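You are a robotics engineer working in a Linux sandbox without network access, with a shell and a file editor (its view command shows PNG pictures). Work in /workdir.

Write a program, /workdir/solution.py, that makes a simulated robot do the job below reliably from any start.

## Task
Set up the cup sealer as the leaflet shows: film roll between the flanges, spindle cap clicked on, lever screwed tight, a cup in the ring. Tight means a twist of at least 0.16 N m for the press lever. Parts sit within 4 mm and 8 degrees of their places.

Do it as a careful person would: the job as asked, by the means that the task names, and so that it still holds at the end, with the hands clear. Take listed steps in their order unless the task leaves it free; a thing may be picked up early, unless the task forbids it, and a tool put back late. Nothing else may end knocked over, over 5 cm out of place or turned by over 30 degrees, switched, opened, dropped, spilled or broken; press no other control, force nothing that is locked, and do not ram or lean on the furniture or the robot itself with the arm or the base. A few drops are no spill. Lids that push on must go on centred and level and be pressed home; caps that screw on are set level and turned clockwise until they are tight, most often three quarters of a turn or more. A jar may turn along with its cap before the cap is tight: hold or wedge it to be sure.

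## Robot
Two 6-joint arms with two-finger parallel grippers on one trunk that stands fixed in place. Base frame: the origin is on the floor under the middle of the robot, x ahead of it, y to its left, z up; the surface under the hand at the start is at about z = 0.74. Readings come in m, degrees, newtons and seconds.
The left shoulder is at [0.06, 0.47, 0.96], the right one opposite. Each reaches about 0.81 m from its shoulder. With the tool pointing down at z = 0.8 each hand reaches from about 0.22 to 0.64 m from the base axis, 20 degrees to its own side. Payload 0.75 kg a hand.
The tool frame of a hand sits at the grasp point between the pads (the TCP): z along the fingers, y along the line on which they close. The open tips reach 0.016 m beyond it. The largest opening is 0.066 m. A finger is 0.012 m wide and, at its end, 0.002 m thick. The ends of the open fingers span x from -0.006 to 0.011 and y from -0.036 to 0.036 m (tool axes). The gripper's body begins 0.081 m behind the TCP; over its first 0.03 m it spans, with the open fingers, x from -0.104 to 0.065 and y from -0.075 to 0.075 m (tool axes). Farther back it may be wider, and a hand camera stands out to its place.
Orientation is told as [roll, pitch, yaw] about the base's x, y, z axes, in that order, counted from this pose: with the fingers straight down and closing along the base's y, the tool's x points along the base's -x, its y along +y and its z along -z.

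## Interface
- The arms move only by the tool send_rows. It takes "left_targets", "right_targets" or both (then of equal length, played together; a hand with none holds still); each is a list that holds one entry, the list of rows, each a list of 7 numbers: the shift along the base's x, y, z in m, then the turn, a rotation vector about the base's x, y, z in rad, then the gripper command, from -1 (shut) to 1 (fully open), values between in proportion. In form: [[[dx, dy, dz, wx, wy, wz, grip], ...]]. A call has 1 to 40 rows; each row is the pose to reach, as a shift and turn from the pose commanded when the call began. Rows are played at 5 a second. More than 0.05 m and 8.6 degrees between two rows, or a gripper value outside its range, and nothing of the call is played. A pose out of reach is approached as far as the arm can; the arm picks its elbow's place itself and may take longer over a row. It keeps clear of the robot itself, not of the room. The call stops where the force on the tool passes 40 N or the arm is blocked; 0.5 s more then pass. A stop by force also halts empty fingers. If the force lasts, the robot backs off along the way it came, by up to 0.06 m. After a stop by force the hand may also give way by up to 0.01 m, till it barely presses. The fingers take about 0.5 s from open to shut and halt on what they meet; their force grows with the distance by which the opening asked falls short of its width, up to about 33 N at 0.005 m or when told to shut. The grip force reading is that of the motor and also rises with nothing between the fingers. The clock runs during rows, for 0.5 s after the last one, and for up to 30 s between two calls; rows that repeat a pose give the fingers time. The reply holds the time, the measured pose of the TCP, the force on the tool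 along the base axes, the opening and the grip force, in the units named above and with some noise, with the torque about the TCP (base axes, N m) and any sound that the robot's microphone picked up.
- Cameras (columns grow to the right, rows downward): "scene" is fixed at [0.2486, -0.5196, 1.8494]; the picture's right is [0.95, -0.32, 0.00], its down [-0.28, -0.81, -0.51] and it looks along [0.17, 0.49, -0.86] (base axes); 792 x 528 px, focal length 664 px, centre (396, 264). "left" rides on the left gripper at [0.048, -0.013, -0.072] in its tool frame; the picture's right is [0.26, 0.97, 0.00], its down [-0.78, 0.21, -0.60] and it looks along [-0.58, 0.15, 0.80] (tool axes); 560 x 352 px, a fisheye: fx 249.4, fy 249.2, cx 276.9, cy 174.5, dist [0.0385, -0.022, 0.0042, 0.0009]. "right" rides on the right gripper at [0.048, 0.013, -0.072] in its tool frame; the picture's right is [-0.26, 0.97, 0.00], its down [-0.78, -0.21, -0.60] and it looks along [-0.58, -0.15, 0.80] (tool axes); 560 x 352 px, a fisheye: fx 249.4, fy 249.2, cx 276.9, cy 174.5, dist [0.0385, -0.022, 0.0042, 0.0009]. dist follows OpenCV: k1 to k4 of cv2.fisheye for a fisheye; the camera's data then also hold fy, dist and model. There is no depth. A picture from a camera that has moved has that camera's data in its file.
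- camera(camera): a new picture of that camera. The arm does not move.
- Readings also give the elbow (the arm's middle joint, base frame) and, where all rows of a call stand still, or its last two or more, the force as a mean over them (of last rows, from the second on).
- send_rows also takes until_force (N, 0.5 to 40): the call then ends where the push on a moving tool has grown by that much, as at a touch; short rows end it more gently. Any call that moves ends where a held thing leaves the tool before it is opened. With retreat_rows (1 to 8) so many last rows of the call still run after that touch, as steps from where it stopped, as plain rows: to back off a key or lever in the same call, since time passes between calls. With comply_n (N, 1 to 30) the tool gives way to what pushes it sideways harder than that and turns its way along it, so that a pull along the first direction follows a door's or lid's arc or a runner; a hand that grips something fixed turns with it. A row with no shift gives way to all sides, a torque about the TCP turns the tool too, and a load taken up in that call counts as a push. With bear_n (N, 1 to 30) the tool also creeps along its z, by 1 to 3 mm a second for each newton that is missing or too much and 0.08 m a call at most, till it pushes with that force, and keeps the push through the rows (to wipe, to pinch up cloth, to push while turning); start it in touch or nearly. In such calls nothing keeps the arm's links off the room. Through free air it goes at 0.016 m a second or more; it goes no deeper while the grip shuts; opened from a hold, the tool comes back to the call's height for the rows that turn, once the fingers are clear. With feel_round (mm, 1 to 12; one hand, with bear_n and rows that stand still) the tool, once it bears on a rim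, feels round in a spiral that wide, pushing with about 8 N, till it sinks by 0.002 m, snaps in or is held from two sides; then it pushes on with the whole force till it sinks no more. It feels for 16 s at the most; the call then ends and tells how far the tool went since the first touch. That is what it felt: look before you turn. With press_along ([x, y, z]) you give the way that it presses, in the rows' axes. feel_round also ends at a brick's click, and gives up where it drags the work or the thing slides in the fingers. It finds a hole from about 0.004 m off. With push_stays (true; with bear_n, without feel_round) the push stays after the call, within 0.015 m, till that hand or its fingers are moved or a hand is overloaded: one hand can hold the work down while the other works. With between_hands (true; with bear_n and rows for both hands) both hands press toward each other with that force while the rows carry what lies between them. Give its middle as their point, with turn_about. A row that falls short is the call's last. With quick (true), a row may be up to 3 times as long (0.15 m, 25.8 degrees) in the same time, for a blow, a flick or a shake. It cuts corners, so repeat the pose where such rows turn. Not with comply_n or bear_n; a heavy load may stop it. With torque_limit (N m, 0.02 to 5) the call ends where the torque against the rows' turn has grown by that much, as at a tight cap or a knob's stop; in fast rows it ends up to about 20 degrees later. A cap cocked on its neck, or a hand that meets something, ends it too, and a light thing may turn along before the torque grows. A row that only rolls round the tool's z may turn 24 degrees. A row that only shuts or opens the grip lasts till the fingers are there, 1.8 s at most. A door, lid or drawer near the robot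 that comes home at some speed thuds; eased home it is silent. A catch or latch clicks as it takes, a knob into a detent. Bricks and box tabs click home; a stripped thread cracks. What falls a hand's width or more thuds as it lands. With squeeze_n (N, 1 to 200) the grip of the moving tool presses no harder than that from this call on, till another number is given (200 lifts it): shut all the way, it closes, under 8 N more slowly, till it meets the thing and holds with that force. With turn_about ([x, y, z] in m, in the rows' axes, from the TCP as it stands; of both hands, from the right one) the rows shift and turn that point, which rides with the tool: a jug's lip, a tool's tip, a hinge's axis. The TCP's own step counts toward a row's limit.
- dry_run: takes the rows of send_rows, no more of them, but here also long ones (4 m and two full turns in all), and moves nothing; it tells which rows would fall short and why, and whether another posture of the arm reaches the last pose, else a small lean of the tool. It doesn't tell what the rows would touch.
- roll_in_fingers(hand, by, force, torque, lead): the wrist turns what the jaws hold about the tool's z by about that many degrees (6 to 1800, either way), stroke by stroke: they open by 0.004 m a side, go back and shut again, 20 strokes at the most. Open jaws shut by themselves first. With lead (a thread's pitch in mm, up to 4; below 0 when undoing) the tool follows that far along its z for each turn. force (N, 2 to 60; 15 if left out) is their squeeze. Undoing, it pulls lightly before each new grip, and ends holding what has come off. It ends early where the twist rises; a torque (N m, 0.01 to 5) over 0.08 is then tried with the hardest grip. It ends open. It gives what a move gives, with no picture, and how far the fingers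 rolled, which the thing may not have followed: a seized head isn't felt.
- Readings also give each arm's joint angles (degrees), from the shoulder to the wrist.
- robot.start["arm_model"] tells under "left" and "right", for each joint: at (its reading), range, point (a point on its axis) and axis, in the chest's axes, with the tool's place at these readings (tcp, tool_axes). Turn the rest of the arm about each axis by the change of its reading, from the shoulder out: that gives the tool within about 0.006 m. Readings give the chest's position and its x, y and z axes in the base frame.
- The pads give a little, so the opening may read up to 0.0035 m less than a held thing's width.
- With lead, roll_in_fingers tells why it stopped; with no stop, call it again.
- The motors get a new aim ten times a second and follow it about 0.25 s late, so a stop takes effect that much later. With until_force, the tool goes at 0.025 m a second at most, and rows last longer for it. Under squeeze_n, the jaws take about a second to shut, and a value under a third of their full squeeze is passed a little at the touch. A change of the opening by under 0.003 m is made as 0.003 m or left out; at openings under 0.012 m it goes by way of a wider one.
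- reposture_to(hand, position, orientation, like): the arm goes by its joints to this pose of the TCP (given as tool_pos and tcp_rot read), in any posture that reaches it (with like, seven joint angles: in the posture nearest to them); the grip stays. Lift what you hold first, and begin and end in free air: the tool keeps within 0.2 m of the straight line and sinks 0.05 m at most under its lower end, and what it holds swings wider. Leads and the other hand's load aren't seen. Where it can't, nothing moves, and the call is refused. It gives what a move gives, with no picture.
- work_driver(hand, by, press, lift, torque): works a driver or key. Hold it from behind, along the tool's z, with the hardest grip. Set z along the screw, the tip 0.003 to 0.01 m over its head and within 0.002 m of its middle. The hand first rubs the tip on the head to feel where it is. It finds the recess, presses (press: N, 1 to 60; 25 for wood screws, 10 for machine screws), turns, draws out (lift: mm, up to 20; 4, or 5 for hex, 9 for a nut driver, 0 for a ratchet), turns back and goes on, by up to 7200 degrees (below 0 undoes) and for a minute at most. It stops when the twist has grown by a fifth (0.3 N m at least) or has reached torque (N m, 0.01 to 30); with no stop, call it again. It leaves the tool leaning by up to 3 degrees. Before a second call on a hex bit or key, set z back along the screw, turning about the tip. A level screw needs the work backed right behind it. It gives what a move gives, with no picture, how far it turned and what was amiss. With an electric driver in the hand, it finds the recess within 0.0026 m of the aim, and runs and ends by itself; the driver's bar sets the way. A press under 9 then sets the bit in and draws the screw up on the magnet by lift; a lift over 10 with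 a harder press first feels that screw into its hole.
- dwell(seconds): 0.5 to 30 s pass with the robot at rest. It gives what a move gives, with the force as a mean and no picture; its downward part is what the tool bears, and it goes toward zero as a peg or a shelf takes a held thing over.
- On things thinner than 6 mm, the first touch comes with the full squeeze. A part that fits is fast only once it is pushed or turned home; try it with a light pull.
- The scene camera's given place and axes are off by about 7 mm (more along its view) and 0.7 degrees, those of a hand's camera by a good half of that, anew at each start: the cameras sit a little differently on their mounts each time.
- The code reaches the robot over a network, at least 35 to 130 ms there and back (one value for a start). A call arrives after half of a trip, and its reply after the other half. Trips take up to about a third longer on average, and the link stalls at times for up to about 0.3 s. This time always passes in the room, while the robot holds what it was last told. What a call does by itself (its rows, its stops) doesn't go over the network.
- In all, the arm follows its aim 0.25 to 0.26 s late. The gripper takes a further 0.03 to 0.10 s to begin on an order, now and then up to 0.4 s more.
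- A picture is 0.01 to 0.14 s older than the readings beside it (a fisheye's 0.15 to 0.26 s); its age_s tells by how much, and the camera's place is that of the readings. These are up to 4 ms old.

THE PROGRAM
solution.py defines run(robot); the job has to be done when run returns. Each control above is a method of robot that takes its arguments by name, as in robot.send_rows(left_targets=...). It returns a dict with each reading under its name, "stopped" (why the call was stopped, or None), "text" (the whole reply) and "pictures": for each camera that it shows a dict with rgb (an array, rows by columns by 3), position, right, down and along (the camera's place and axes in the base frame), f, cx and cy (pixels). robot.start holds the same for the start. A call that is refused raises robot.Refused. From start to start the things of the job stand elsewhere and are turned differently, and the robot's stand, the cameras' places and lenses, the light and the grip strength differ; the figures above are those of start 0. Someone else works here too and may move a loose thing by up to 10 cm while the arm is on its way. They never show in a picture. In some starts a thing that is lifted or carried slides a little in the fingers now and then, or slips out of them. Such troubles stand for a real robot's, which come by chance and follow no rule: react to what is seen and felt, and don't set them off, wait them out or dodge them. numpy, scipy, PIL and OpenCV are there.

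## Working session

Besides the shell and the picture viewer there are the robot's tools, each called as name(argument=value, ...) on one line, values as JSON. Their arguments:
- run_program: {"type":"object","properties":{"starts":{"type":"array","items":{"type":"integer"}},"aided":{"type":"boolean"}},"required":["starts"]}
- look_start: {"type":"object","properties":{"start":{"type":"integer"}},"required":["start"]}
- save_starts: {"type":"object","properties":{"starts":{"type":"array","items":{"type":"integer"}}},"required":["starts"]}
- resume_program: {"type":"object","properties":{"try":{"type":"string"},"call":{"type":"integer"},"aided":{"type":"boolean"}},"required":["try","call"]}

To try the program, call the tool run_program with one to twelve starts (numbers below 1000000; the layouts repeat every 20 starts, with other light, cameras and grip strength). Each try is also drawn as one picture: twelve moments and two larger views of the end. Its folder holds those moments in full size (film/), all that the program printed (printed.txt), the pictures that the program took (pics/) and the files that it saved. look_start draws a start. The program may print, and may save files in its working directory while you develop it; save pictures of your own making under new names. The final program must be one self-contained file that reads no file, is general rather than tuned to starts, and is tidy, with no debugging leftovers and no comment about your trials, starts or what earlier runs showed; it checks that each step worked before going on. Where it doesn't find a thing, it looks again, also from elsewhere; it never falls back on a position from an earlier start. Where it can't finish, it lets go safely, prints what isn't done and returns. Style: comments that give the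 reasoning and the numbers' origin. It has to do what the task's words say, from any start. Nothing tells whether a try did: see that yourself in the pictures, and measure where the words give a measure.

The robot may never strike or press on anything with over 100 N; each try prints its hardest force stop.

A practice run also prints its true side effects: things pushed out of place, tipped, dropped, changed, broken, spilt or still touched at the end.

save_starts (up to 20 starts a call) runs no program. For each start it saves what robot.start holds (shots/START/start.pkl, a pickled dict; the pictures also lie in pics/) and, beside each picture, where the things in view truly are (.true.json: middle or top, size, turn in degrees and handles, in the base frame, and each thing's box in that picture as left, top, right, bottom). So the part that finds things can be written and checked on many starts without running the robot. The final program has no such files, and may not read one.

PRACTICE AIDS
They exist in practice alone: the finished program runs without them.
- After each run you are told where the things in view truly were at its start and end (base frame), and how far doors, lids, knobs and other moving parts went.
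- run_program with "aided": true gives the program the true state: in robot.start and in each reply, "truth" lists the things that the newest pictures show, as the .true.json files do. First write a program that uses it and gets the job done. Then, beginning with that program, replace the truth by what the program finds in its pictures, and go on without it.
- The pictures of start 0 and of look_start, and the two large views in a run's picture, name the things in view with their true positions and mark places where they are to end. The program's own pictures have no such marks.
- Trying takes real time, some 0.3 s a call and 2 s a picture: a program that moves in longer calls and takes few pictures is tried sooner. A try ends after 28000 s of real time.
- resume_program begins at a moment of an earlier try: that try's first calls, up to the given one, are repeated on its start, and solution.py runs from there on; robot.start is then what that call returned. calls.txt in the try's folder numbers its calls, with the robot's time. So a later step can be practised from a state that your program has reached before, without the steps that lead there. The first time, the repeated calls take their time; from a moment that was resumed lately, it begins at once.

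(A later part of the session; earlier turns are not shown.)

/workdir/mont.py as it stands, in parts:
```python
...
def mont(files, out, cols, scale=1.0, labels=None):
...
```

```bash
cd /workdir && cat src/head.py src/a_geom.py src/b_shape.py src/c_view.py
```

```text
import math

import cv2
import numpy as np
from scipy.spatial import cKDTree
from scipy.spatial.transform import Rotation

# ---------------------------------------------------------------- geometry

EX, EY, EZ = np.eye(3)
DOWN = np.diag([-1.0, 1.0, -1.0])  # tool axes at roll = pitch = yaw = 0
MM = 0.001
DEG = math.pi / 180


def unit(v):
    v = np.asarray(v, float)
    return v / max(np.linalg.norm(v), 1e-12)


def norm(v):
    return float(np.linalg.norm(v))


def wrap(angle):
    return (angle + math.pi) % (2 * math.pi) - math.pi


def rot(vector):
    return cv2.Rodrigues(np.asarray(vector, float))[0]


def rot_vector(R):
    return Rotation.from_matrix(R).as_rotvec()


def rot_x(a):
    c, s = math.cos(a), math.sin(a)
    return np.array([[1, 0, 0], [0, c, -s], [0, s, c]])


def rot_y(a):
    c, s = math.cos(a), math.sin(a)
    return np.array([[c, 0, s], [0, 1, 0], [-s, 0, c]])


def rot_z(a):
    c, s = math.cos(a), math.sin(a)
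    return np.array([[c, -s, 0], [s, c, 0], [0, 0, 1]])


def pose(R=None, p=(0, 0, 0)):
    T = np.eye(4)
    if R is not None:
        T[:3, :3] = R
    T[:3, 3] = p
    return T


def shift(p):
    return pose(None, p)


def twist(d):
    """The small motion with rotation vector d[:3] and shift d[3:]."""
    return pose(rot(d[:3]), d[3:6])


def untwist(T):
    return np.r_[rot_vector(T[:3, :3]), T[:3, 3]]


def inv(T):
    return pose(T[:3, :3].T, -T[:3, :3].T @ T[:3, 3])


def apply(T, points):
    return np.asarray(points, float) @ T[:3, :3].T + T[:3, 3]


def frame(z, y, p=(0, 0, 0)):
    """The pose at p with this z axis and a y axis as near to y as can be."""
    z = unit(z)
    y = unit(y - z * np.dot(z, y))
    return pose(np.c_[np.cross(y, z), y, z], p)


def turned(T, vector, centre):
    """T turned by a rotation vector about a point."""
    R = rot(vector)
    return pose(R, centre - R @ centre) @ T


def swing(a, b):
    """The shortest rotation vector that takes direction a to direction b."""
    c = np.cross(a, b)
    return unit(c) * math.atan2(norm(c), np.dot(a, b))


def between(A, B, share):
    w = rot_vector(B[:3, :3] @ A[:3, :3].T)
    return pose(rot(w * share) @ A[:3, :3], A[:3, 3] + (B[:3, 3] - A[:3, 3]) * share)


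def apart(A, B):
    """Distance and angle between two poses."""
    cos = (np.sum(A[:3, :3] * B[:3, :3]) - 1) / 2
    return norm(A[:3, 3] - B[:3, 3]), math.acos(min(1.0, max(-1.0, cos)))


# ---------------------------------------------------------------- edge models

class Shape:
    """A rigid thing as its edges and as the solids that hide them. Built in mm, kept in m."""

    def __init__(self, spacing=3.0):
        self.spacing = spacing
        self.tags = []
        self.points, self.tangents = np.zeros((0, 3)), np.zeros((0, 3))
        self.lengths, self.owners = np.zeros(0), np.zeros(0, int)
        self.cones, self.solids = [], []

    def _tag(self, tag):
        if tag not in self.tags:
            self.tags.append(tag)
        return self.tags.index(tag)

    def _count(self, length):
        return max(2, int(round(length / self.spacing)))

    def _add(self, points, tangents, length, tag):
        n = len(points)
        self.points = np.r_[self.points, points * MM]
        self.tangents = np.r_[self.tangents, tangents]
        self.lengths = np.r_[self.lengths, np.full(n, length * MM / n)]
        self.owners = np.r_[self.owners, np.full(n, self._tag(tag))]

    def line(self, *corners, tag=""):
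        for a, b in zip(np.array(corners[:-1], float), np.array(corners[1:], float)):
            n = self._count(norm(b - a))
            along = (np.arange(n)[:, None] + 0.5) / n
            self._add(a + (b - a) * along, np.tile(unit(b - a), (n, 1)), norm(b - a), tag)
        return self

    def circle(self, centre, radius, axis=2, tag=""):
        n = max(8, self._count(2 * math.pi * radius))
        a = np.arange(n)[:, None] * 2 * math.pi / n
        u, v = np.eye(3)[(axis + 1) % 3], np.eye(3)[(axis + 2) % 3]
        self._add(np.array(centre) + radius * (np.cos(a) * u + np.sin(a) * v),
                  np.cos(a) * v - np.sin(a) * u, 2 * math.pi * radius, tag)
        return self

    def box(self, xs, ys, zs, tag="", edges=True, bore=None):
        """A box; bore = (x, y, radius) is a hole through it along z."""
        if edges:
            for z in zs:
                self.line(*[(xs[i], ys[j], z) for i, j in ((0, 0), (0, 1), (1, 1), (1, 0), (0, 0))], tag=tag)
            for x in xs:
                for y in ys:
                    self.line((x, y, zs[0]), (x, y, zs[1]), tag=tag)
        ends = np.sort(np.array([xs, ys, zs], float), axis=1) * MM
        self.solids.append((ends[:, 0], ends[:, 1], 2, None, None if bore is None else np.array(bore) * MM))
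        return self

    def tube(self, ends, radius, bore=0.0, at=(0, 0), axis=2, tag="", rims=(0, 1), solid=True):
        """A cylinder, or with two radii a cone, along an axis; at gives the other two coordinates."""
        radii = np.broadcast_to(np.array(radius, float), 2)
        centres = np.array([np.insert(np.array(at, float), axis, e) for e in ends])
        for i in rims:
            self.circle(centres[i], radii[i], axis, tag)
            if bore:
                self.circle(centres[i], bore, axis, tag)
        self.cones.append((centres * MM, radii * MM, self._count(abs(ends[1] - ends[0])), self._tag(tag)))
        if solid:
            reach = (1 - np.eye(3)[axis]) * radii.max()
            self.solids.append(((centres.min(0) - reach) * MM, (centres.max(0) + reach) * MM, axis,
                                np.r_[at, radii.min()] * MM, np.r_[at, bore] * MM if bore else None))
        return self

    def edges(self, eye):
        """Edge points, tangents, lengths and tags, with the outlines of round parts as seen from eye."""
        parts = [(self.points, self.tangents, self.lengths, self.owners)]
        for centres, radii, n, tag in self.cones:
            length = norm(centres[1] - centres[0])
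            axis = (centres[1] - centres[0]) / length
            height = (eye - centres[0]) @ axis
            out = eye - centres[0] - height * axis
            cos = (radii[0] + (radii[1] - radii[0]) * height / length) / max(norm(out), 1e-9)
            if abs(cos) < 0.97:
                out = unit(out)
                along = (np.arange(n)[:, None] + 0.5) / n
                for side in (-1, 1):
                    radial = cos * out + side * math.sqrt(1 - cos * cos) * np.cross(axis, out)
                    a, b = centres + radii[:, None] * radial
                    parts.append((a + (b - a) * along, np.tile(unit(b - a), (n, 1)),
                                  np.full(n, length / n), np.full(n, tag)))
        return [np.concatenate(c) for c in zip(*parts)]

    def hides(self, eye, points, margin=-0.4 * MM):
        """Which points have a solid between them and the eye. The solids grow by margin."""
        d = points - eye
        d[np.abs(d) < 1e-9] = 1e-9
        hidden = np.zeros(len(points), bool)
        for low, high, axis, outer, bore in self.solids:
            a, b = (low - margin - eye) / d, (high + margin - eye) / d
            enter = np.maximum(np.minimum(a, b).max(1), 0)
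            leave = np.minimum(np.maximum(a, b).min(1), 1)
            k = np.flatnonzero((enter < leave) & ~hidden)
            if not len(k):
                continue
            enter, leave = enter[k], leave[k]
            plane = [i for i in range(3) if i != axis]
            if outer is not None:
                a, b = _through_circle(eye[plane] - outer[:2], d[k][:, plane], outer[2] + margin)
                enter, leave = np.maximum(enter, a), np.minimum(leave, b)
            hit = enter < leave
            if bore is not None:
                a, b = _through_circle(eye[plane] - bore[:2], d[k][:, plane], bore[2] - margin)
                hit &= (enter < a) | (leave > b)
            hidden[k] = hit
        return hidden


def _through_circle(origin, d, radius):
    """Where rays enter and leave a circle about zero; an empty span for those that miss it."""
    a, b = (d * d).sum(1), d @ origin
    disc = b * b - a * (origin @ origin - radius * radius)
    root = np.sqrt(np.maximum(disc, 0))
    return np.where(disc > 0, (-b - root) / a, 9.0), np.where(disc > 0, (-b + root) / a, -9.0)


# ---------------------------------------------------------------- pictures and edge fitting

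class View:
    """One picture with its lens. Poses handed to it lead from a thing's frame to the camera's."""

    def __init__(self, picture):
        self.rgb = np.asarray(picture["rgb"])[:, :, :3]
        self.height, self.width = self.rgb.shape[:2]
        self.focal = np.array([picture["f"], picture.get("fy", picture["f"])], float)
        self.centre = np.array([picture["cx"], picture["cy"]], float)
        self.dist = np.array(picture["dist"], float) if picture.get("model") == "fisheye" else None
        self.given = frame(picture["along"], np.array(picture["down"], float), picture["position"])
        self.pose = self.given
        self.blockers = []  # (shape, its pose in the camera's frame) of things that are in the way
        self.usable = np.zeros((self.height, self.width), bool)
        self.usable[3:-3, 3:-3] = True
        if self.dist is not None:
            rows, columns = np.indices(self.usable.shape)
            # The fisheye's image circle ends about 280 px from its centre.
            self.usable &= np.hypot(columns - self.centre[0], rows - self.centre[1]) < 272
        self._gradients = self._maps = None

    def project(self, points):
        if self.dist is None:
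            return self.centre + self.focal * points[..., :2] / np.maximum(points[..., 2:], 1e-3)
        r = np.maximum(np.hypot(points[..., 0], points[..., 1]), 1e-9)
        return self.centre + self.focal * points[..., :2] * (self._bend(np.arctan2(r, points[..., 2])) / r)[..., None]

    def _bend(self, angle):
        k, a = self.dist, angle * angle
        return angle * (1 + a * (k[0] + a * (k[1] + a * (k[2] + a * k[3]))))

    def rays(self, pixels):
        d = (np.asarray(pixels, float) - self.centre) / self.focal
        r = np.maximum(np.linalg.norm(d, axis=-1, keepdims=True), 1e-9)
        if self.dist is None:
            angle = np.arctan(r)
        else:
            angle = r.copy()
            for _ in range(5):
                angle += r - self._bend(angle)
        return np.concatenate([d / r * np.sin(angle), np.cos(angle)], axis=-1)

    def lookup(self, image, pixels):
        """Nearest pixel values; outside the picture those of its border."""
        u = np.clip(np.rint(pixels[..., 0]), 0, self.width - 1).astype(int)
        v = np.clip(np.rint(pixels[..., 1]), 0, self.height - 1).astype(int)
        return image[v, u]

    @property
    def gradients(self):
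        """x and y gradients of brightness and two colour differences, and the local brightness."""
        if self._gradients is None:
            r, g, b = cv2.split(self.rgb.astype(np.float32))
            light = cv2.GaussianBlur(0.3 * r + 0.5 * g + 0.2 * b, (0, 0), 0.6)
            colour = cv2.GaussianBlur(cv2.merge([r - g, 0.5 * (r + g) - b]), (0, 0), 0.9)
            planes = np.dstack([light, colour])
            self._gradients = (cv2.Scharr(planes, cv2.CV_32F, 1, 0) / 32, cv2.Scharr(planes, cv2.CV_32F, 0, 1) / 32,
                               cv2.GaussianBlur(light, (0, 0), 1.5))
        return self._gradients

    def edge_maps(self, blur):
        """For each of 8 edge directions, how near every pixel is to such an edge (0 to 1)."""
        if self._maps is None:
            gx, gy, light = self.gradients
            self._maps = {0: []}
            for a in np.arange(8) * math.pi / 8:
                c, s = math.cos(a), math.sin(a)
                across = np.linalg.norm(c * gx + s * gy, axis=2)
                along = np.linalg.norm(c * gy - s * gx, axis=2)
                self._maps[0].append(edge_strength(across - 1.5 * along, light).astype(np.float32) * self.usable)
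        if blur not in self._maps:
            disc = cv2.getStructuringElement(cv2.MORPH_ELLIPSE, (2 * blur + 1, 2 * blur + 1))
            spread = [cv2.dilate(cv2.GaussianBlur(m, (0, 0), 0.8), disc) for m in self._maps[0]]
            # Less what is usual round about, or print and clutter would bear out any shape.
            self._maps[blur] = np.array([cv2.GaussianBlur(m, (0, 0), 0.6 * blur) - 0.8 * cv2.blur(m, (41, 41))
                                         for m in spread]) * self.usable
        return self._maps[blur]

    def outline(self, shape, M, skip=()):
        return Outline(self, shape, M, skip)


def edge_strength(gradient, light):
    """Gradients as 0 to 1: relative to the brightness, above the grain, and saturating so that glints don't rule."""
    g = np.maximum(gradient - 0.7, 0) / (light + 25)
    return g / (g + 0.025)


class Outline:
    """The edge points of a shape that a view should show."""

    def __init__(self, view, shape, M, skip=()):
        self.view, self.shape = view, shape
        eye = inv(M)[:3, 3]
        points, tangents, lengths, owners = shape.edges(eye)
        seen = apply(M, points)
        pixels = view.project(seen)
        k = np.flatnonzero((seen[:, 2] > 0.01) & view.lookup(view.usable, pixels)
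                           & ~np.isin(owners, [i for i, tag in enumerate(shape.tags) if tag in skip]))
        k = k[~shape.hides(eye, points[k])]
        for other, N in view.blockers:
            if other is not shape:
                back = inv(N)
                k = k[~other.hides(back[:3, 3], apply(back, seen[k]), 1.5 * MM)]
        step = view.project(apply(M, points[k] + tangents[k] * MM)) - pixels[k]
        scale = np.maximum(np.linalg.norm(step, axis=1), 1e-6)
        self.index, self.points, self.pixels, self.owners = k, points[k], pixels[k], owners[k]
        self.normals = np.c_[-step[:, 1], step[:, 0]] / scale[:, None]
        # Each point counts for the length of edge that it stands for, up to 4 px.
        self.weights = np.minimum(scale * lengths[k] / MM / 4, 1.0)

    def search(self, reach):
        """Find the candidate edges up to reach px to either side of each point."""
        gx, gy, light = self.view.gradients
        offsets = np.arange(-reach - 1, reach + 2, dtype=np.float32)
        n = self.normals[:, None, :]
        t = np.stack([n[..., 1], -n[..., 0]], axis=-1)
        line = self.pixels[:, None, :] + offsets[None, :, None] * n

        def sample(image, at):
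            return cv2.remap(image, at.astype(np.float32), None, cv2.INTER_LINEAR, borderMode=cv2.BORDER_REPLICATE)

        x, y = (sum(sample(g, line + d * t) for d in (-1.5, 0, 1.5)) / 3 for g in (gx, gy))
        across = np.linalg.norm(x * n[..., :1] + y * n[..., 1:], axis=2)
        along = np.linalg.norm(x * t[..., :1] + y * t[..., 1:], axis=2)
        before, here, after = across[:, :-2], across[:, 1:-1], across[:, 2:]
        peak = (here >= before) & (here > after) & self.view.lookup(self.view.usable, line[:, 1:-1])
        self.offsets = offsets[1:-1] + np.where(peak, 0.5 * (after - before) / np.maximum(2 * here - before - after, 1e-6), 0)
        self.strengths = peak * edge_strength(here - 1.2 * along[:, 1:-1], sample(light, line)[:, 1:-1])
        # Two model edges under 2.5 px apart melt into one in the picture, which then lies on neither.
        i, j = cKDTree(self.pixels).query_pairs(4.0, output_type="ndarray").T
        gap = np.abs(((self.pixels[i] - self.pixels[j]) * self.normals[i]).sum(1))
        melt = (gap > 0.7) & (gap < 2.5) & (np.abs((self.normals[i] * self.normals[j]).sum(1)) > 0.95)
        self.trust = np.ones(len(self.pixels))
        self.trust[np.r_[i[melt], j[melt]]] = 0.25

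    def moved(self, M):
        return ((self.view.project(apply(M, self.points)) - self.pixels) * self.normals).sum(1)

    def match(self, moved, sigma):
        """Each point's distance to the edge that probably is its own, and how sure that is."""
        gaps = self.offsets - moved[:, None]
        odds = self.strengths * np.exp(-0.5 * (gaps / sigma) ** 2)
        total = odds.sum(1)
        return (odds * gaps).sum(1) / (total + 1e-9), total / (total + 0.15)


class Fit:
    """Fits parameters x to the edges in one or more views.

    Each term is (view, shape, place), where place(x) is the shape's pose in that camera's frame.
    x is scaled so that its prior is a unit normal about zero."""

    def __init__(self, terms, x, reaches=(8, 5, 3, 2), skip=()):
        self.x = x = np.array(x, float)
        self.information = np.eye(len(x))
        for reach in reaches:
            found = []
            for view, shape, place in terms:
                M = place(x)
                outline = view.outline(shape, M, skip)
                if len(outline.points) < 4:
                    continue
                outline.search(reach + 1)
                back = inv(M)
                chain = np.array([_small_twist(back @ place(x + 1e-3 * e)) for e in np.eye(len(x))]).T / 1e-3
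                slopes = np.array([outline.moved(M @ twist(1e-5 * e)) for e in np.eye(6)]).T / 1e-5
                found.append((outline, place, slopes @ chain))
            for sigma in np.maximum(np.array([0.6, 0.5, 0.4]) * reach, 0.8):
                self.information, pull = np.eye(len(x)), -x
                for outline, place, J in found:
                    gap, sure = outline.match(outline.moved(place(x)), sigma)
                    # Neighbouring points err alike, so one counts as 1.5 px although it's measured to 0.3 px.
                    w = outline.weights * outline.trust * sure / (1.5 ** 2 + 0.3 * sigma ** 2)
                    self.information = self.information + J.T @ (J * w[:, None])
                    pull = pull + J.T @ (w * gap)
                x += np.linalg.solve(self.information, pull)
        self.found = [(o, o.match(o.moved(place(x)), 1.0)[1]) for o, place, _ in found]
        self.size = sum(o.weights.sum() for o, _ in self.found)
        self.support = sum((o.weights * sure).sum() for o, sure in self.found)
        self.share = self.support / max(self.size, 1e-9)

    def share_of(self, *tags):
        """The share of these edges that was found, and how much of them was in sight."""
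        size = support = 0.0
        for o, sure in self.found:
            w = o.weights * np.isin(o.owners, [i for i, tag in enumerate(o.shape.tags) if tag in tags])
            size, support = size + w.sum(), support + (w * sure).sum()
        return support / max(size, 1e-9), size


def _small_twist(T):
    return np.array([T[2, 1], T[0, 2], T[1, 0], *T[:3, 3]])


def edge_scores(view, shape, M, moves, blur, count=160, skip=()):
    """How well the picture's edges bear out the shape at pose M after each of the moves (poses in the camera's frame).

    The visible edges are worked out once, so the moves must leave the aspect much the same."""
    o = view.outline(shape, M, skip)
    if o.weights.sum() < 3:
        return np.zeros(len(moves))
    total = np.cumsum(o.weights)
    k = np.searchsorted(total, (np.arange(count) + 0.5) * total[-1] / count)
    bins = np.rint(np.arctan2(o.normals[k, 1], o.normals[k, 0]) * 8 / math.pi).astype(int) % 8
    points, maps, out = apply(M, o.points[k]).astype(np.float32), view.edge_maps(blur), []
    for chunk in np.array_split(np.asarray(moves, np.float32), len(moves) // 1000 + 1):
        pixels = view.project(points @ chunk[:, :3, :3].transpose(0, 2, 1) + chunk[:, None, :3, 3])
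        u = np.clip(np.rint(pixels[..., 0]), 0, view.width - 1).astype(int)
        v = np.clip(np.rint(pixels[..., 1]), 0, view.height - 1).astype(int)
        out.append(maps[bins, v, u].mean(1))
    return np.concatenate(out)


def grid(*axes):
    return np.stack(np.meshgrid(*axes, indexing="ij"), axis=-1).reshape(-1, len(axes))


def shifts(vectors):
    moves = np.tile(np.eye(4), (len(vectors), 1, 1))
    moves[:, :3, 3] = vectors
    return moves


def turns(vectors):
    moves = np.tile(np.eye(4), (len(vectors), 1, 1))
    moves[:, :3, :3] = Rotation.from_rotvec(vectors).as_matrix()
    return moves
```

```bash
cd /workdir && cat src/d_arm.py src/e_models.py src/base0.py dev.py modelfit.py mont.py
```

```text
# ---------------------------------------------------------------- arm kinematics

# Link lengths and joint ranges as robot.start["arm_model"] gives them.
SHOULDER = {"left": np.array([0.06, 0.47, 0.96]), "right": np.array([0.06, -0.47, 0.96])}
SENSE = {"left": -1.0, "right": 1.0}  # the left arm's three rolling joints count the other way
UPPER_ARM, FOREARM, HAND = np.array([0.0595, 0.0, 0.3]), 0.3, 0.1998
RANGES = np.array([[-175, 175], [-104, 70], [2, 178], [-175, 175], [-105, 126], [-175, 175]]) * DEG
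# The hand cameras on their nominal mounts, in the tool frame.
MOUNT = {side: frame((-0.577, -0.152 * s, 0.8024), np.array([-0.7756, -0.2052 * s, -0.597]),
                     (0.0483, 0.0127 * s, -0.0724)) for side, s in SENSE.items()}


def chain(side, q):
    """The tool pose, and a point on and the direction of each joint's axis."""
    s = SENSE[side]
    R1 = rot_z(s * q[0])
    elbow = SHOULDER[side] + R1 @ rot_y(q[1]) @ UPPER_ARM
    R3 = R1 @ rot_y(q[1] + q[2])
    wrist = elbow + FOREARM * R3[:, 2]
    R4 = R3 @ rot_z(s * q[3])
    R6 = R4 @ rot_y(q[4]) @ rot_z(s * q[5])
    return (pose(R6, wrist + HAND * R6[:, 2]),
            np.array([SHOULDER[side], SHOULDER[side], elbow, wrist, wrist, wrist]),
            np.array([s * EZ, R1[:, 1], R1[:, 1], s * R3[:, 2], R4[:, 1], s * R6[:, 2]]))


def forward(side, q):
    return chain(side, q)[0]


def inverse(side, T):
    """The joint angles for a tool pose, elbow up and wrist bent forward; None if it is out of reach."""
    s = SENSE[side]
    w = T[:3, 3] - HAND * T[:3, 2] - SHOULDER[side]
    upper, lean = norm(UPPER_ARM), math.atan2(UPPER_ARM[0], UPPER_ARM[2])
    cos = (w @ w - upper ** 2 - FOREARM ** 2) / (2 * upper * FOREARM)
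    if abs(cos) > 1:
        return None
    bend, waist = math.acos(cos), math.atan2(w[1], w[0])
    shoulder = (math.atan2(math.hypot(w[0], w[1]), w[2]) - lean
                - math.atan2(FOREARM * math.sin(bend), upper + FOREARM * cos))
    M = (rot_z(waist) @ rot_y(shoulder + bend + lean)).T @ T[:3, :3]
    return np.array([s * waist, shoulder, bend + lean, s * math.atan2(M[1, 2], M[0, 2]),
                     math.acos(min(1.0, max(-1.0, M[2, 2]))), s * math.atan2(M[2, 1], -M[2, 0])])


# ---------------------------------------------------------------- the things, measured in pictures (mm)

TABLE = 0.74

# The sealer's frame: origin on the table under the middle of its base, x to its back, y to its left.
SPINDLE_X, SPINDLE_Z, SPINDLE_TIP, SPINDLE_ROOT, SPINDLE_R = 129.8, 312.6, -107.4, 79.2, 11.7
HOLE_X, TRAY_TOP = -112.9, 135.0
BOSS_X, BOSS_TOP = 43.5, 265.1
LOW_FORK, TOP_FORK = (-40.0, 157.4), (-4.4, 265.0)  # x and z of the floor of the slot
RAIL_FRONT, RAIL_BACK = -159.6, -62.4


def sealer_shape():
    s = Shape(4.0).box((-174, 174), (-109.5, 109.5), (0, 12.5), "base")
    front, back, inner, outer, top, face, brow = -29.6, 162.8, 79.2, 84.3, 241.7, -14.3, 189.0
    s.box((face, back), (-outer, outer), (brow, top), edges=False)
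    s.box((66, back), (-outer, outer), (12.5, top), edges=False)
    s.line((face, -inner, brow), (face, inner, brow), (face, inner, top), (face, -inner, top), (face, -inner, brow),
           tag="body").line((back, -outer, top), (back, outer, top), tag="body")
    for side in (-1, 1):
        ys = (side * inner, side * outer)
        s.circle((-160, side * 97.4, 13.5), 3.8, tag="base").circle((160, side * 97.4, 13.5), 3.8, tag="base")
        s.box((front, back), ys, (12.5, top), edges=False)
        s.line(*[(x, ys[1], z) for x, z in ((front, 12.5), (back, 12.5), (back, top), (front, top), (front, 12.5))],
               tag="body")
        s.line(*[(x, ys[0], z) for x, z in ((66, 12.5), (front, 12.5), (front, top), (face, top))], tag="body")
        s.box((-104.2, front), ys, (119.9, TRAY_TOP), "guide")
        for (x, floor), foot in ((LOW_FORK, TRAY_TOP), (TOP_FORK, top)):
            s.box((x - 10.2, x + 10.2), ys, (foot, floor), "fork")
            for prong in (-1, 1):
                s.box((x + prong * 4.8, x + prong * 10.2), ys, (floor, floor + 15.2), "fork")
        s.box((RAIL_FRONT, RAIL_BACK), (side * 52.2, side * 55.2), (12.5, 17.8), "rail")
    s.box((RAIL_BACK, RAIL_BACK + 3), (-55.2, 55.2), (12.5, 17.8), "rail")
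    s.box((101.2, 159.1), (inner, outer), (top, 341.3), "plate")
    s.tube((SPINDLE_TIP, SPINDLE_ROOT), SPINDLE_R, at=(SPINDLE_X, SPINDLE_Z), axis=1, tag="spindle")
    s.tube((top, BOSS_TOP), 13.5, at=(BOSS_X, 0), tag="boss").circle((BOSS_X, 0, BOSS_TOP), 5.3, tag="socket")
    s.box((-178.4, -24.6), (-78.8, 78.8), (128, TRAY_TOP), "tray", bore=(HOLE_X, 0, 51))
    return s.circle((HOLE_X, 0, TRAY_TOP), 51, tag="hole").circle((HOLE_X, 0, 128), 51, tag="hole")


SEALER = sealer_shape()


def finger_shape(opening):
    """The three straight edges by which each open finger stands out in its own hand's picture."""
    s = Shape(2.0)
    for side in (-1, 1):
        s.line(*[(x, side * (y + opening * 500), z) for x, y, z in
                 ((16.9, 20.0, -27.1), (8.5, 0.3, 16.0), (-1.3, -0.2, 14.7), (-22.5, 5.6, -45.1))])
    return s


# Two convex bodies that enclose a finger (x, distance from the pad, z): its point and its root.
FINGER_BODIES = (
    ((8.5, 0, 16), (-1.5, -0.3, 15), (8.5, 1.5, 16), (-1.5, 1.5, 15), (22, 3, -36), (19, 24, -35), (-25, 6, -52),
     (-25, 24, -52)),
    tuple((x, y, z) for x, z in ((19, -33), (28, -38), (30.5, -45), (28, -52), (25, -80), (-25, -80), (-25, -52))
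          for y in (4.5, 24.5)))


def finger_mask(view, mount, opening):
    mask = np.zeros(view.usable.shape, np.uint8)
    share = np.linspace(0, 1, 7)[:, None, None, None]
    for side in (-1, 1):
        for body in FINGER_BODIES:
            corners = (np.array(body) + (0, opening * 500, 0)) * (1, side, 1) * MM
            points = apply(inv(mount), (corners[:, None] * share + corners[None] * (1 - share)).reshape(-1, 3))
            pixels = view.project(points[points[:, 2] > 0])
            cv2.fillConvexPoly(mask, cv2.convexHull(np.rint(pixels).astype(np.int32)), 1)
    return cv2.dilate(mask, np.ones((7, 7), np.uint8)) > 0


import math, pickle, time
import numpy as np
import cv2
from scipy.spatial.transform import Rotation as Rot

DOWN = np.diag([-1.0, 1.0, -1.0])
def unit(v):
    v=np.asarray(v,float); return v/np.linalg.norm(v)
def rotv(v): return Rot.from_rotvec(v).as_matrix()
def logR(R): return Rot.from_matrix(R).as_rotvec()
def rpy(r): return Rot.from_euler('xyz', r, degrees=True).as_matrix() @ DOWN
def to_rpy(R): return Rot.from_matrix(R@DOWN.T).as_euler('xyz',degrees=True)
def pose(R,p):
    T=np.eye(4);T[:3,:3]=R;T[:3,3]=p;return T
def inv(T): return pose(T[:3,:3].T,-T[:3,:3].T@T[:3,3])
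def wrap(a): return (a+np.pi)%(2*np.pi)-np.pi

SH={'left':np.array([0.06,0.47,0.96]),'right':np.array([0.06,-0.47,0.96])}
SG={'left':-1.0,'right':1.0}
def Rz(a): c,s=math.cos(a),math.sin(a); return np.array([[c,-s,0],[s,c,0],[0,0,1.]])
def Ry(a): c,s=math.cos(a),math.sin(a); return np.array([[c,0,s],[0,1.,0],[-s,0,c]])
def Rx(a): c,s=math.cos(a),math.sin(a); return np.array([[1.,0,0],[0,c,-s],[0,s,c]])
LIM=np.radians([[-175,175],[-104,70],[2,178],[-175,175],[-105,126],[-175,175]])
def fk(side,q):
    s=SG[side]
    R=Rz(s*q[0])@Ry(q[1]); e=SH[side]+R@[0.0595,0,0.3]
    R=R@Ry(q[2]); w=e+R@[0,0,0.3]
    R=R@Rz(s*q[3])@Ry(q[4])@Rz(s*q[5])
    return pose(R,w+R@[0,0,0.1998]),e,w
def ik(side,T):
    s=SG[side]; w=T[:3,3]-T[:3,2]*0.1998-SH[side]
    a=math.atan2(w[1],w[0]); r=math.hypot(w[0],w[1]); d=math.hypot(r,w[2])
    L1=math.hypot(0.0595,0.3);L2=0.3;off=math.atan2(0.0595,0.3)
    c=(d*d-L1*L1-L2*L2)/(2*L1*L2)
    if abs(c)>1: return []
    b=math.acos(c)
    q2=math.atan2(r,w[2])-math.atan2(L2*math.sin(b),L1+L2*math.cos(b))-off
    q4=b+off
    M=(Rz(a)@Ry(q2+q4)).T@T[:3,:3]
    out=[]
    for sg in (1,-1):
        q6=sg*math.acos(np.clip(M[2,2],-1,1))
        q5=math.atan2(sg*M[1,2],sg*M[0,2]); q7=math.atan2(sg*M[2,1],-sg*M[2,0])
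        q=np.array([s*a,q2,q4,s*q5,q6,s*q7])
        if np.all(q>=LIM[:,0]) and np.all(q<=LIM[:,1]): out.append(q)
    return out

def cam_in_tool(side):
    s=1 if side=='left' else -1
    al=unit([-0.5776,0.1519*s,0.8021]); ri=unit([0.256*s,0.9667,0]); ri=unit(ri-al*(ri@al))
    return pose(np.c_[ri,np.cross(al,ri),al],[0.048,-0.013*s,-0.072])

class Hand:
    def __init__(s,robot,side):
        s.r=robot;s.side=side;s.grip=1.0
        s.take(robot.start); s.cmd=s.T.copy()
    def take(s,rep):
        s.rep=rep;k=s.side
        s.T=pose(rpy(rep[k+'_tcp_rot']),rep[k+'_tool_pos'])
        q=np.radians(rep[k+'_joint angles']); s.q=q[[0,1,3,4,5,6]]
        s.F=np.array(rep[k+'_ft_force']); s.M=np.array(rep[k+'_wrist_torque']); s.open=rep[k+'_opening']
    def rows(s,Ts,grip=None,**kw):
        if grip is not None: s.grip=grip
        rows=[list(map(float,[*(T[:3,3]-s.cmd[:3,3]),*logR(T[:3,:3]@s.cmd[:3,:3].T),s.grip])) for T in Ts]
        rep=s.r.send_rows(**{s.side+'_targets':[rows]},**kw)
        s.take(rep)
        s.cmd=Ts[-1].copy() if not rep['stopped'] else s.T.copy()
        return rep
    def move(s,T,grip=None,step=0.04,turn=7.5,hold=0,**kw):
        A=s.cmd; dp=T[:3,3]-A[:3,3]; w=logR(T[:3,:3]@A[:3,:3].T)
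        n=max(1,math.ceil(np.linalg.norm(dp)/step),math.ceil(np.degrees(np.linalg.norm(w))/turn))
        Ts=[pose(rotv(w*k/n)@A[:3,:3],A[:3,3]+dp*k/n) for k in range(1,n+1)]+[T]*hold
        for i in range(0,len(Ts),40):
            rep=s.rows(Ts[i:i+40],grip,**kw)
            if rep['stopped']: break
        return rep
    def repost(s,T,q=None):
        kw={}
        if q is not None: d=np.degrees(q); kw['like']=[float(x) for x in (d[0],d[1],0,*d[2:])]
        rep=s.r.reposture_to(hand=s.side,position=[float(x) for x in T[:3,3]],orientation=[float(x) for x in to_rpy(T[:3,:3])],**kw)
        s.take(rep); s.cmd=T.copy(); return rep

def look_pose(side,eye,target,up):
    """tool pose that puts the hand camera at eye looking at target; picture's down is opposite of up"""
    al=unit(np.subtract(target,eye)); dn=-np.asarray(up,float); dn=unit(dn-al*(dn@al))
    return pose(np.c_[np.cross(dn,al),dn,al],eye)@inv(cam_in_tool(side))
# dev helpers: loads src modules into this namespace
import pickle,json,sys,os,time,glob
for f in ['head']+sorted(os.path.basename(p)[:-3] for p in glob.glob('/workdir/src/[a-z]_*.py')):
    exec(compile(open(f'/workdir/src/{f}.py').read(),f'/workdir/src/{f}.py','exec'))
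from PIL import Image, ImageDraw
from mont import mont
np.set_printoptions(precision=4,suppress=True,linewidth=170)
def overlay(view,items,scale=2,crop=None,flip=True):
    im=cv2.resize(view.rgb,None,fx=scale,fy=scale,interpolation=cv2.INTER_CUBIC).copy()
    cols=[(0,255,0),(255,0,255),(0,255,255),(255,255,0),(255,60,60),(80,120,255)]
    allp=[]
    for i,(shape,M) in enumerate(items):
        o=view.outline(shape,M); allp.append(o.pixels)
        for p in o.pixels:
            q=(p+.5)*scale-.5
            cv2.circle(im,(int(q[0]*16),int(q[1]*16)),12,cols[i%6],-1,cv2.LINE_AA,4)
    I=Image.fromarray(im)
    if crop=='auto':
        p=np.concatenate(allp)
        if len(p): c=(p.min(0)+p.max(0))/2; w=max((p.max(0)-p.min(0)).max()/2+12,30); crop=(c[0]-w,c[1]-w,c[0]+w,c[1]+w)
        else: crop=None
    if crop is not None: I=I.crop([int(c*scale) for c in crop])
    return I.rotate(180) if flip and view.dist is not None else I
from dev import *
import scipy.sparse as sp
def finger_mask(side):
    fn=f'/workdir/tmp/fmask_{side}.npy'
    if not os.path.exists(fn):
        A=np.array([pickle.load(open(f'/workdir/shots/{s}/start.pkl','rb'))['pictures'][side]['rgb'].max(2) for s in range(20)])
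        m=(np.percentile(A,75,axis=0)<75).astype(np.uint8); m[:100]=0
        np.save(fn,m)
    return cv2.dilate(np.load(fn),np.ones((13,13),np.uint8))>0
def fit_model(build,P,views,Ms,free=None,reaches=(5,4,3,2,2),sig=5.0,prior=None,fixed_pose=False):
    """build(P)->Shape ; Ms list of object->camera (refined per view)"""
    names=free or list(P); P=dict(P); P0=dict(P); Ms=[M.copy() for M in Ms]; M0=[M.copy() for M in Ms]
    for reach in reaches:
        S=build(P); cnt=[]; 
        class Rec(Shape): pass
        Sp=[]
        for n in names:
            Q=dict(P);Q[n]+=1e-4; Sp.append(build(Q))
        npar=len(names); N=npar+6*len(views)
        data=[]
        for vi,(v,M) in enumerate(zip(views,Ms)):
            o=v.outline(S,M)
            if len(o.points)<5: continue
            o.search(reach+1); eye=inv(M)[:3,3]
            J=np.zeros((len(o.points),npar+6))
            for k,s in enumerate(Sp):
                pts=s.edges(eye)[0]
                if len(pts)!=len(S.edges(eye)[0]): continue
                J[:,k]=((v.project(apply(M,pts[o.index]))-o.pixels)*o.normals).sum(1)/1e-4
            for k in range(6): J[:,npar+k]=o.moved(M@twist(1e-6*np.eye(6)[k]))/1e-6
            data.append((vi,o,J,np.r_[np.arange(npar),npar+6*vi+np.arange(6)]))
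        x=np.zeros(N)
        pw=np.r_[[1/(prior or {}).get(n,sig)**2 for n in names],np.tile([1/.05**2]*3+[1/.01**2]*3,len(views))*(1e6 if fixed_pose else 1)]
        x0=np.r_[[P0[n]-P[n] for n in names],np.concatenate([untwist(inv(a)@b) for a,b in zip(Ms,M0)])]
        for sg in np.maximum(np.array([.6,.5,.4,.4])*reach,.8):
            H=np.diag(pw);g=pw*(x0-x)
            for vi,o,J,ix in data:
                gap,sure=o.match(J@x[ix],sg); w=o.weights*o.trust*sure/1.5**2
                H[np.ix_(ix,ix)]+=J.T@(J*w[:,None]); g[ix]+=J.T@(w*gap)
            x+=np.linalg.solve(H,g)
        for k,n in enumerate(names): P[n]+=x[k]
        for vi in range(len(views)): Ms[vi]=Ms[vi]@twist(x[npar+6*vi:][:6])
    sd=np.sqrt(np.diag(np.linalg.inv(H)))
    print(' '.join(f'{n}={P[n]:.1f}({sd[k]:.1f})' for k,n in enumerate(names)))
    print('share',[round(float((o.match(J@x[ix],1)[1]*o.weights).sum()/o.weights.sum()),2) for vi,o,J,ix in data])
    return P,Ms
import sys
from PIL import Image, ImageDraw
def mont(files, out, cols, scale=1.0, labels=None):
    ims=[Image.open(f).convert('RGB') if isinstance(f,str) else f for f in files]
    w=int(max(i.width for i in ims)*scale); h=int(max(i.height for i in ims)*scale)
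    rows=(len(ims)+cols-1)//cols
    M=Image.new('RGB',(w*cols,h*rows))
    for k,i in enumerate(ims):
        i=i.resize((int(i.width*scale),int(i.height*scale)),Image.LANCZOS)
        ImageDraw.Draw(i).text((3,3),str(labels[k] if labels else k),fill=(255,255,0))
        M.paste(i,(k%cols*w,k//cols*h))
    M.save(out)
if __name__=='__main__':
    mont(sys.argv[4:],sys.argv[1],int(sys.argv[2]),float(sys.argv[3]),[f.split('/')[-1] for f in sys.argv[4:]])
```

View /workdir/start0/pics/000_scene.png

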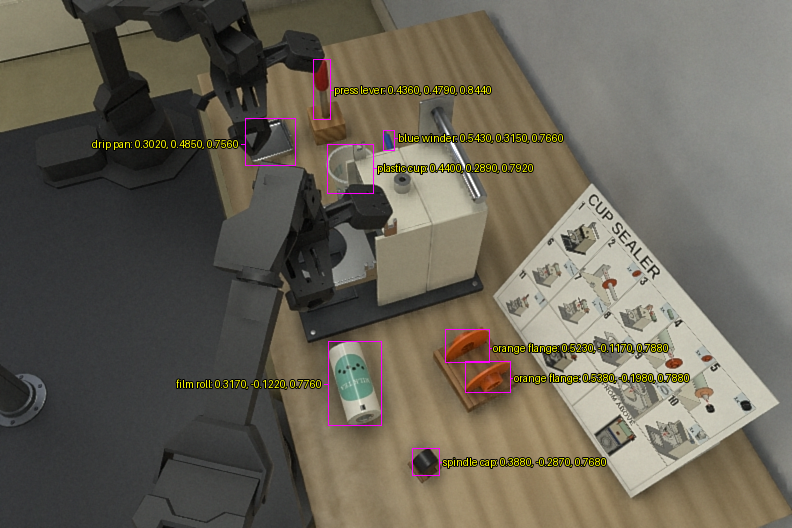

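```bash
cd /workdir && cat t.py src/exp2.py finger_fit.py; cat shots/0/pics/*scene*.true.json | head -c 5000; ls shots/0/pics; ls runs/004_start0 runs/004_start0/pics | head -60
```

```text
from dev import *
def on_table(x,y,yaw,z=0): return pose(rot_z(yaw),(x,y,TABLE+z))
ims=[];out={}
for s in range(20):
    d=pickle.load(open(f'shots/{s}/start.pkl','rb')); V=View(d['pictures']['scene']); t0=time.time()
    W=inv(V.pose); cands=[]
    G=grid(np.arange(-.1,.101,.006),np.arange(-.15,.151,.006),[0])
    for yaw in np.arange(-24,25,3)*DEG:
        sc=edge_scores(V,SEALER,W@on_table(.45,.08,yaw),shifts(G@W[:3,:3].T),2)
        k=sc.argmax(); cands.append((sc[k],.45+G[k,0],.08+G[k,1],yaw))
    cands.sort(reverse=True); _,x,y,yaw=cands[0]
    sd=np.array([.01,.01,.05,.007,.007,.007,.005,.005,.01])
    place=lambda p: inv(V.pose@twist(p[3:]*sd[3:]))@on_table(*(p[:3]*sd[:3]+(x,y,yaw)))
    f=Fit([(V,SEALER,place)],np.zeros(9),(5,3,2,2))
    r=f.x[:3]*sd[:3]+(x,y,yaw)
    # platform and table edge
    print(s,np.round([c[0] for c in cands[:6]],2),r[:2],round(r[2]/DEG,1),round(f.share,2),round(time.time()-t0,1))
    out[s]=(r,V.pose@twist(f.x[3:]*sd[3:]))
    ims.append(overlay(V,[(SEALER,place(f.x))],2,'auto').resize((380,380)))
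pickle.dump(out,open('tmp/scene.pkl','wb'))
mont(ims,'tmp/a.png',5)
HP=np.array([[x,y,z] for x,y,z in [(0,.036,.016),(0,-.036,.016),(0,0,.016)]]+[(x,y,z) for x in(-.03,.03) for y in(-.07,0,.07) for z in(-.05,-.08)]+[(x,y,z) for x in (-.105,.065) for y in (-.03,.03) for z in(-.08,-.13)]+[(x,y,z) for x in (-.04,.04) for y in (-.06,.06) for z in(-.1,-.15,-.2)])
BOX=[([.25,0,.7],[.61,.22,.76]),([.25,.02,.7],[.42,.2,.9]),([.37,.02,.7],[.61,.2,1.02]),([.53,-.02,.7],[.61,.2,1.09]),([-1,-1,0],[1,1,.74]),([-1,-1,0],[.22,1,.84]),
 ([.26,-.2,.7],[.37,-.05,.81]),([.47,-.23,.7],[.6,-.09,.835]),([.36,-.31,.7],[.41,-.26,.79]),([.39,.24,.7],[.49,.34,.85]),([.41,.45,.7],[.46,.5,.95]),([.24,.2,.7],[.72,.56,.785]),([.62,-.45,.7],[.9,0,.8]),([.68,-.45,.7],[.9,0,.9]),([.73,-.45,.7],[.9,0,1.02])]
def clear(side,q):
    T,e,w=fk(side,q); P=np.r_[HP@T[:3,:3].T+T[:3,3]]
    A=np.linspace(e,w,7)
    m=9
    for lo,hi in BOX:
        m=min(m,np.linalg.norm(np.maximum(0,np.maximum(lo-P,P-hi)),axis=1).min(),np.linalg.norm(np.maximum(0,np.maximum(lo-A,A-hi)),axis=1).min()-.04)
    return m
def best_view(side,eye,tg):
    best=None; al=unit(np.subtract(tg,eye)); u0=unit(np.cross(al,[0.3,0.2,1])); u1=np.cross(al,u0)
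    for a in np.radians(np.arange(0,360,10)):
        T=look_pose(side,eye,tg,u0*math.cos(a)+u1*math.sin(a))
        for q in ik(side,T):
            if np.any(q<LIM[:,0]+.1) or np.any(q>LIM[:,1]-.1) or q[2]<.45 or q[4]<0.25: continue
            c=clear(side,q)
            if c<.03: continue
            s=abs(q[3])+.4*abs(q[5])-3*min(c,.08)
            if best is None or s<best[0]: best=(s,T,q,c)
    return best
def jpath(side,q0,q1):
    n=int(np.abs(q1-q0).max()/.05)+2
    Q=np.linspace(q0,q1,n)
    return Q if min(clear(side,q) for q in Q)>.025 else None
def jmove(h,q1,home):
    q0=ik(h.side,h.cmd); q0=min(q0,key=lambda q:np.abs(q-h.q).max())
    Q=jpath(h.side,q0,q1)
    if Q is None:
        a,b=jpath(h.side,q0,home),jpath(h.side,home,q1)
        if a is None or b is None: return False
        Q=np.r_[a,b]
    Ts=[fk(h.side,q)[0] for q in Q[1:]]; Ts+=[Ts[-1]]*2
    out=[];last=h.cmd
    for i,T in enumerate(Ts):
        nx=Ts[min(i+1,len(Ts)-1)]
        if i>=len(Ts)-3 or np.linalg.norm(nx[:3,3]-last[:3,3])>.048 or np.linalg.norm(logR(nx[:3,:3]@last[:3,:3].T))>.145: out.append(T);last=T
    for i in range(0,len(out),40):
        rep=h.rows(out[i:i+40])
        if rep['stopped']: print(rep['stopped']); return False
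    return True
VIEWS={'right':[([.3,-.2,1.1],[.45,.1,.92]),([.35,-.15,.95],[.4,.1,.87]),([.27,-.12,.95],[.33,.1,.8]),([.25,-.05,1.0],[.38,.1,.87]),([.25,.02,1.1],[.42,.1,.93]),([.38,-.12,1.08],[.42,.08,.97]),([.45,-.12,1.15],[.56,.06,1.02]),([.5,-.18,1.05],[.57,.03,1.03]),([.42,-.02,1.2],[.54,.08,1.0]),([.42,-.17,.93],[.38,.04,.88]),
   ([.42,-.2,.97],[.53,-.16,.78]),([.44,-.32,.9],[.53,-.18,.78]),([.38,-.14,.95],[.53,-.15,.78]),([.5,-.16,1.0],[.53,-.16,.78]),([.45,-.06,.98],[.53,-.14,.78]),([.3,-.13,.98],[.32,-.12,.78]),([.31,-.33,.9],[.32,-.16,.78]),([.39,-.29,.94],[.39,-.287,.77]),([.42,-.43,.87],[.39,-.287,.77]),([.35,-.2,.94],[.39,-.287,.77]),([.42,-.02,1.15],[.32,-.1,.78])],
 'left':[([.3,.4,1.1],[.45,.1,.92]),([.33,.37,.97],[.4,.1,.87]),([.27,.33,.95],[.33,.1,.8]),([.22,.22,1.0],[.38,.1,.87]),([.2,.12,1.0],[.36,.11,.85]),([.25,.15,1.12],[.42,.1,.93]),([.32,.11,1.08],[.33,.11,.87]),([.38,.12,1.2],[.46,.11,.99]),([.38,.3,1.08],[.42,.14,.97]),([.45,.3,1.18],[.56,.12,1.02]),([.45,.12,1.22],[.56,.08,1.02]),([.5,.4,1.05],[.55,.15,.97]),([.3,.28,.92],[.32,.11,.78]),
   ([.29,.32,.95],[.308,.321,.75]),([.3,.45,.87],[.308,.321,.75]),([.3,.48,.95],[.302,.485,.75]),([.3,.35,.9],[.302,.485,.75]),([.3,.63,.88],[.302,.485,.75]),([.42,.29,1.05],[.44,.29,.8]),([.3,.36,.93],[.44,.29,.8]),([.27,.46,.97],[.436,.479,.86]),([.52,.32,1.02],[.543,.315,.766]),([.6,.3,.98],[.63,.27,.766]),([.56,.44,.95],[.56,.31,.766]),([.36,.6,1.0],[.436,.479,.86])]}
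def run(robot):
    R=Hand(robot,'right');L=Hand(robot,'left')
    log=[]
    def shot(h,tag):
        rep=robot.camera(camera=h.side); log.append((tag,h.side,h.rep,rep))
    park={'left':ik('left',pose(rpy([0,0,0]),[0.3,0.47,1.2]))[0],'right':ik('right',pose(rpy([0,0,0]),[0.3,-0.47,1.2]))[0]}
    jmove(L,park['left'],park['left'])
    for h in (R,L):
        home=ik(h.side,pose(rpy([0,-20,30*SG[h.side]]),[0.33,-0.25*SG[h.side],1.2]))[0]
        for i,(e,t) in enumerate(VIEWS[h.side]):
            b=best_view(h.side,e,t)
            if b is None: print('none',h.side,i); continue
            if jmove(h,b[2],home): shot(h,i)
            else: print('nopath',h.side,i)
        jmove(h,park[h.side],home)
    log.append(('scene','scene',h.rep,robot.camera(camera='scene')))
    pickle.dump(log,open('log.pkl','wb'))
from dev import *
from scipy.optimize import least_squares
log,steps=pickle.load(open('runs/005_start0/log.pkl','rb'))
obs=[]
for i in (0,1,2,7,8,9):
    side=log[i][1]; obs.append((0,side,log[i][2][side+'_opening'],View(log[i][3]['pictures'][side])))
for s in range(1,20):
    d=pickle.load(open(f'shots/{s}/start.pkl','rb'))
    for side in SENSE: obs.append((s,side,d[side+'_opening'],View(d['pictures'][side])))
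m0={'left':np.r_[np.radians([.45,0,0]),-.0019,-.0029,-.0042],'right':np.r_[np.radians([.33,.23,.1]),0,.0012,.0045]}
if __name__=='__main__':
    V=obs[0][3];C=MOUNT['left']@twist(m0['left'])
    for n,uv,y in (('A',(240,137),-.034),('B',(238,162),-.033),('A',(415,178),.034),('B',(405,198),.033),('C',(80,177),-.05),('D',(152,377),-.038),('C',(530,268),.05),('D',(432,390),.038)):
        r=C[:3,:3]@V.rays(np.array(uv)/1.15-.5); print(n,((C[:3,3]+r*(y-C[1,3])/r[1])*1000).round(1))
{"time_s": 0.0, "things": [{"name": "orange flange", "centre": [0.523, -0.117, 0.788], "size": [0.088, 0.088, 0.02], "yaw": 100.0, "tilt": 92, "foot_top_z": [0.743, 0.832], "box": [445, 329, 489, 362]}, {"name": "orange flange", "centre": [0.538, -0.198, 0.788], "size": [0.088, 0.088, 0.02], "yaw": 100.0, "tilt": 92, "foot_top_z": [0.743, 0.832], "box": [465, 361, 510, 392]}, {"name": "film roll", "centre": [0.317, -0.122, 0.776], "size": [0.057, 0.057, 0.13], "yaw": 180.0, "tilt": 90, "foot_top_z": [0.747, 0.805], "box": [328, 341, 381, 425]}, {"name": "steel roller", "centre": [0.639, 0.268, 0.766], "size": [0.016, 0.016, 0.182], "yaw": 47.0, "tilt": 90, "foot_top_z": [0.758, 0.774]}, {"name": "blue winder", "centre": [0.543, 0.315, 0.766], "size": [0.03, 0.03, 0.2], "yaw": 86.0, "tilt": 90, "foot_top_z": [0.751, 0.781], "box": [383, 130, 394, 150]}, {"name": "drip pan", "centre": [0.302, 0.485, 0.756], "size": [0.1, 0.099, 0.032], "yaw": 94.0, "tilt": 0, "foot_top_z": [0.74, 0.772], "box": [245, 118, 295, 165]}, {"name": "cup ring", "centre": [0.308, 0.321, 0.75], "size": [0.112, 0.112, 0.02], "yaw": -87.0, "tilt": 0, "foot_top_z": [0.74, 0.76]}, {"name": "plastic cup", "centre": [0.44, 0.289, 0.792], "size": [0.096, 0.096, 0.105], "yaw": -103.0, "tilt": 0, "foot_top_z": [0.74, 0.845], "box": [327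, 144, 373, 193]}, {"name": "spindle cap", "centre": [0.388, -0.287, 0.768], "size": [0.038, 0.038, 0.027], "yaw": -72.0, "tilt": 89, "foot_top_z": [0.748, 0.787], "box": [412, 448, 439, 475]}, {"name": "press lever", "centre": [0.436, 0.479, 0.844], "size": [0.03, 0.03, 0.2], "yaw": -91.0, "tilt": 0, "foot_top_z": [0.744, 0.944], "box": [313, 59, 330, 119]}, {"name": "roll rest", "centre": [0.317, -0.122, 0.746], "size": [0.1, 0.056, 0.012], "yaw": -91.0, "tilt": 0, "foot_top_z": [0.74, 0.752]}]}000_left.json
000_left.png
000_left.true.json
000_right.json
000_right.png
000_right.true.json
000_scene.json
000_scene.png
000_scene.true.json
runs/004_start0:
calls.txt
film
film.png
log.pkl
pics
printed.txt
solution.py

runs/004_start0/pics:
000_left.json
000_left.png
000_right.json
000_right.png
000_scene.json
000_scene.png
004_right.json
004_right.png
006_right.json
006_right.png
008_right.json
008_right.png
011_right.json
011_right.png
013_right.json
013_right.png
016_right.json
016_right.png
018_right.json
018_right.png
021_right.json
021_right.png
024_right.json
024_right.png
027_right.json
027_right.png
029_right.json
029_right.png
032_right.json
032_right.png
035_right.json
035_right.png
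037_right.json
037_right.png
039_right.json
039_right.png
042_right.json
042_right.png
044_right.json
044_right.png
047_right.json
047_right.png
049_right.json
049_right.png
052_right.json
052_right.png
055_right.json
055_right.png
059_left.json
059_left.png
```

```bash
cd /workdir && cat > t.py <<'E'
from dev import *
log=pickle.load(open('runs/004_start0/log.pkl','rb'))
ims=[Image.fromarray(l[3]['pictures'][l[1]]['rgb']).rotate(180) for l in log[:34]]
mont(ims[10:21]+ims[30:31],'tmp/a.png',3,1.0,list(range(10,21))+[30])
mont(ims[21:30]+ims[31:34],'tmp/b.png',3,1.0,list(range(21,30))+[31,32,33])
E
python3 t.py
```

```text
(no output)
```

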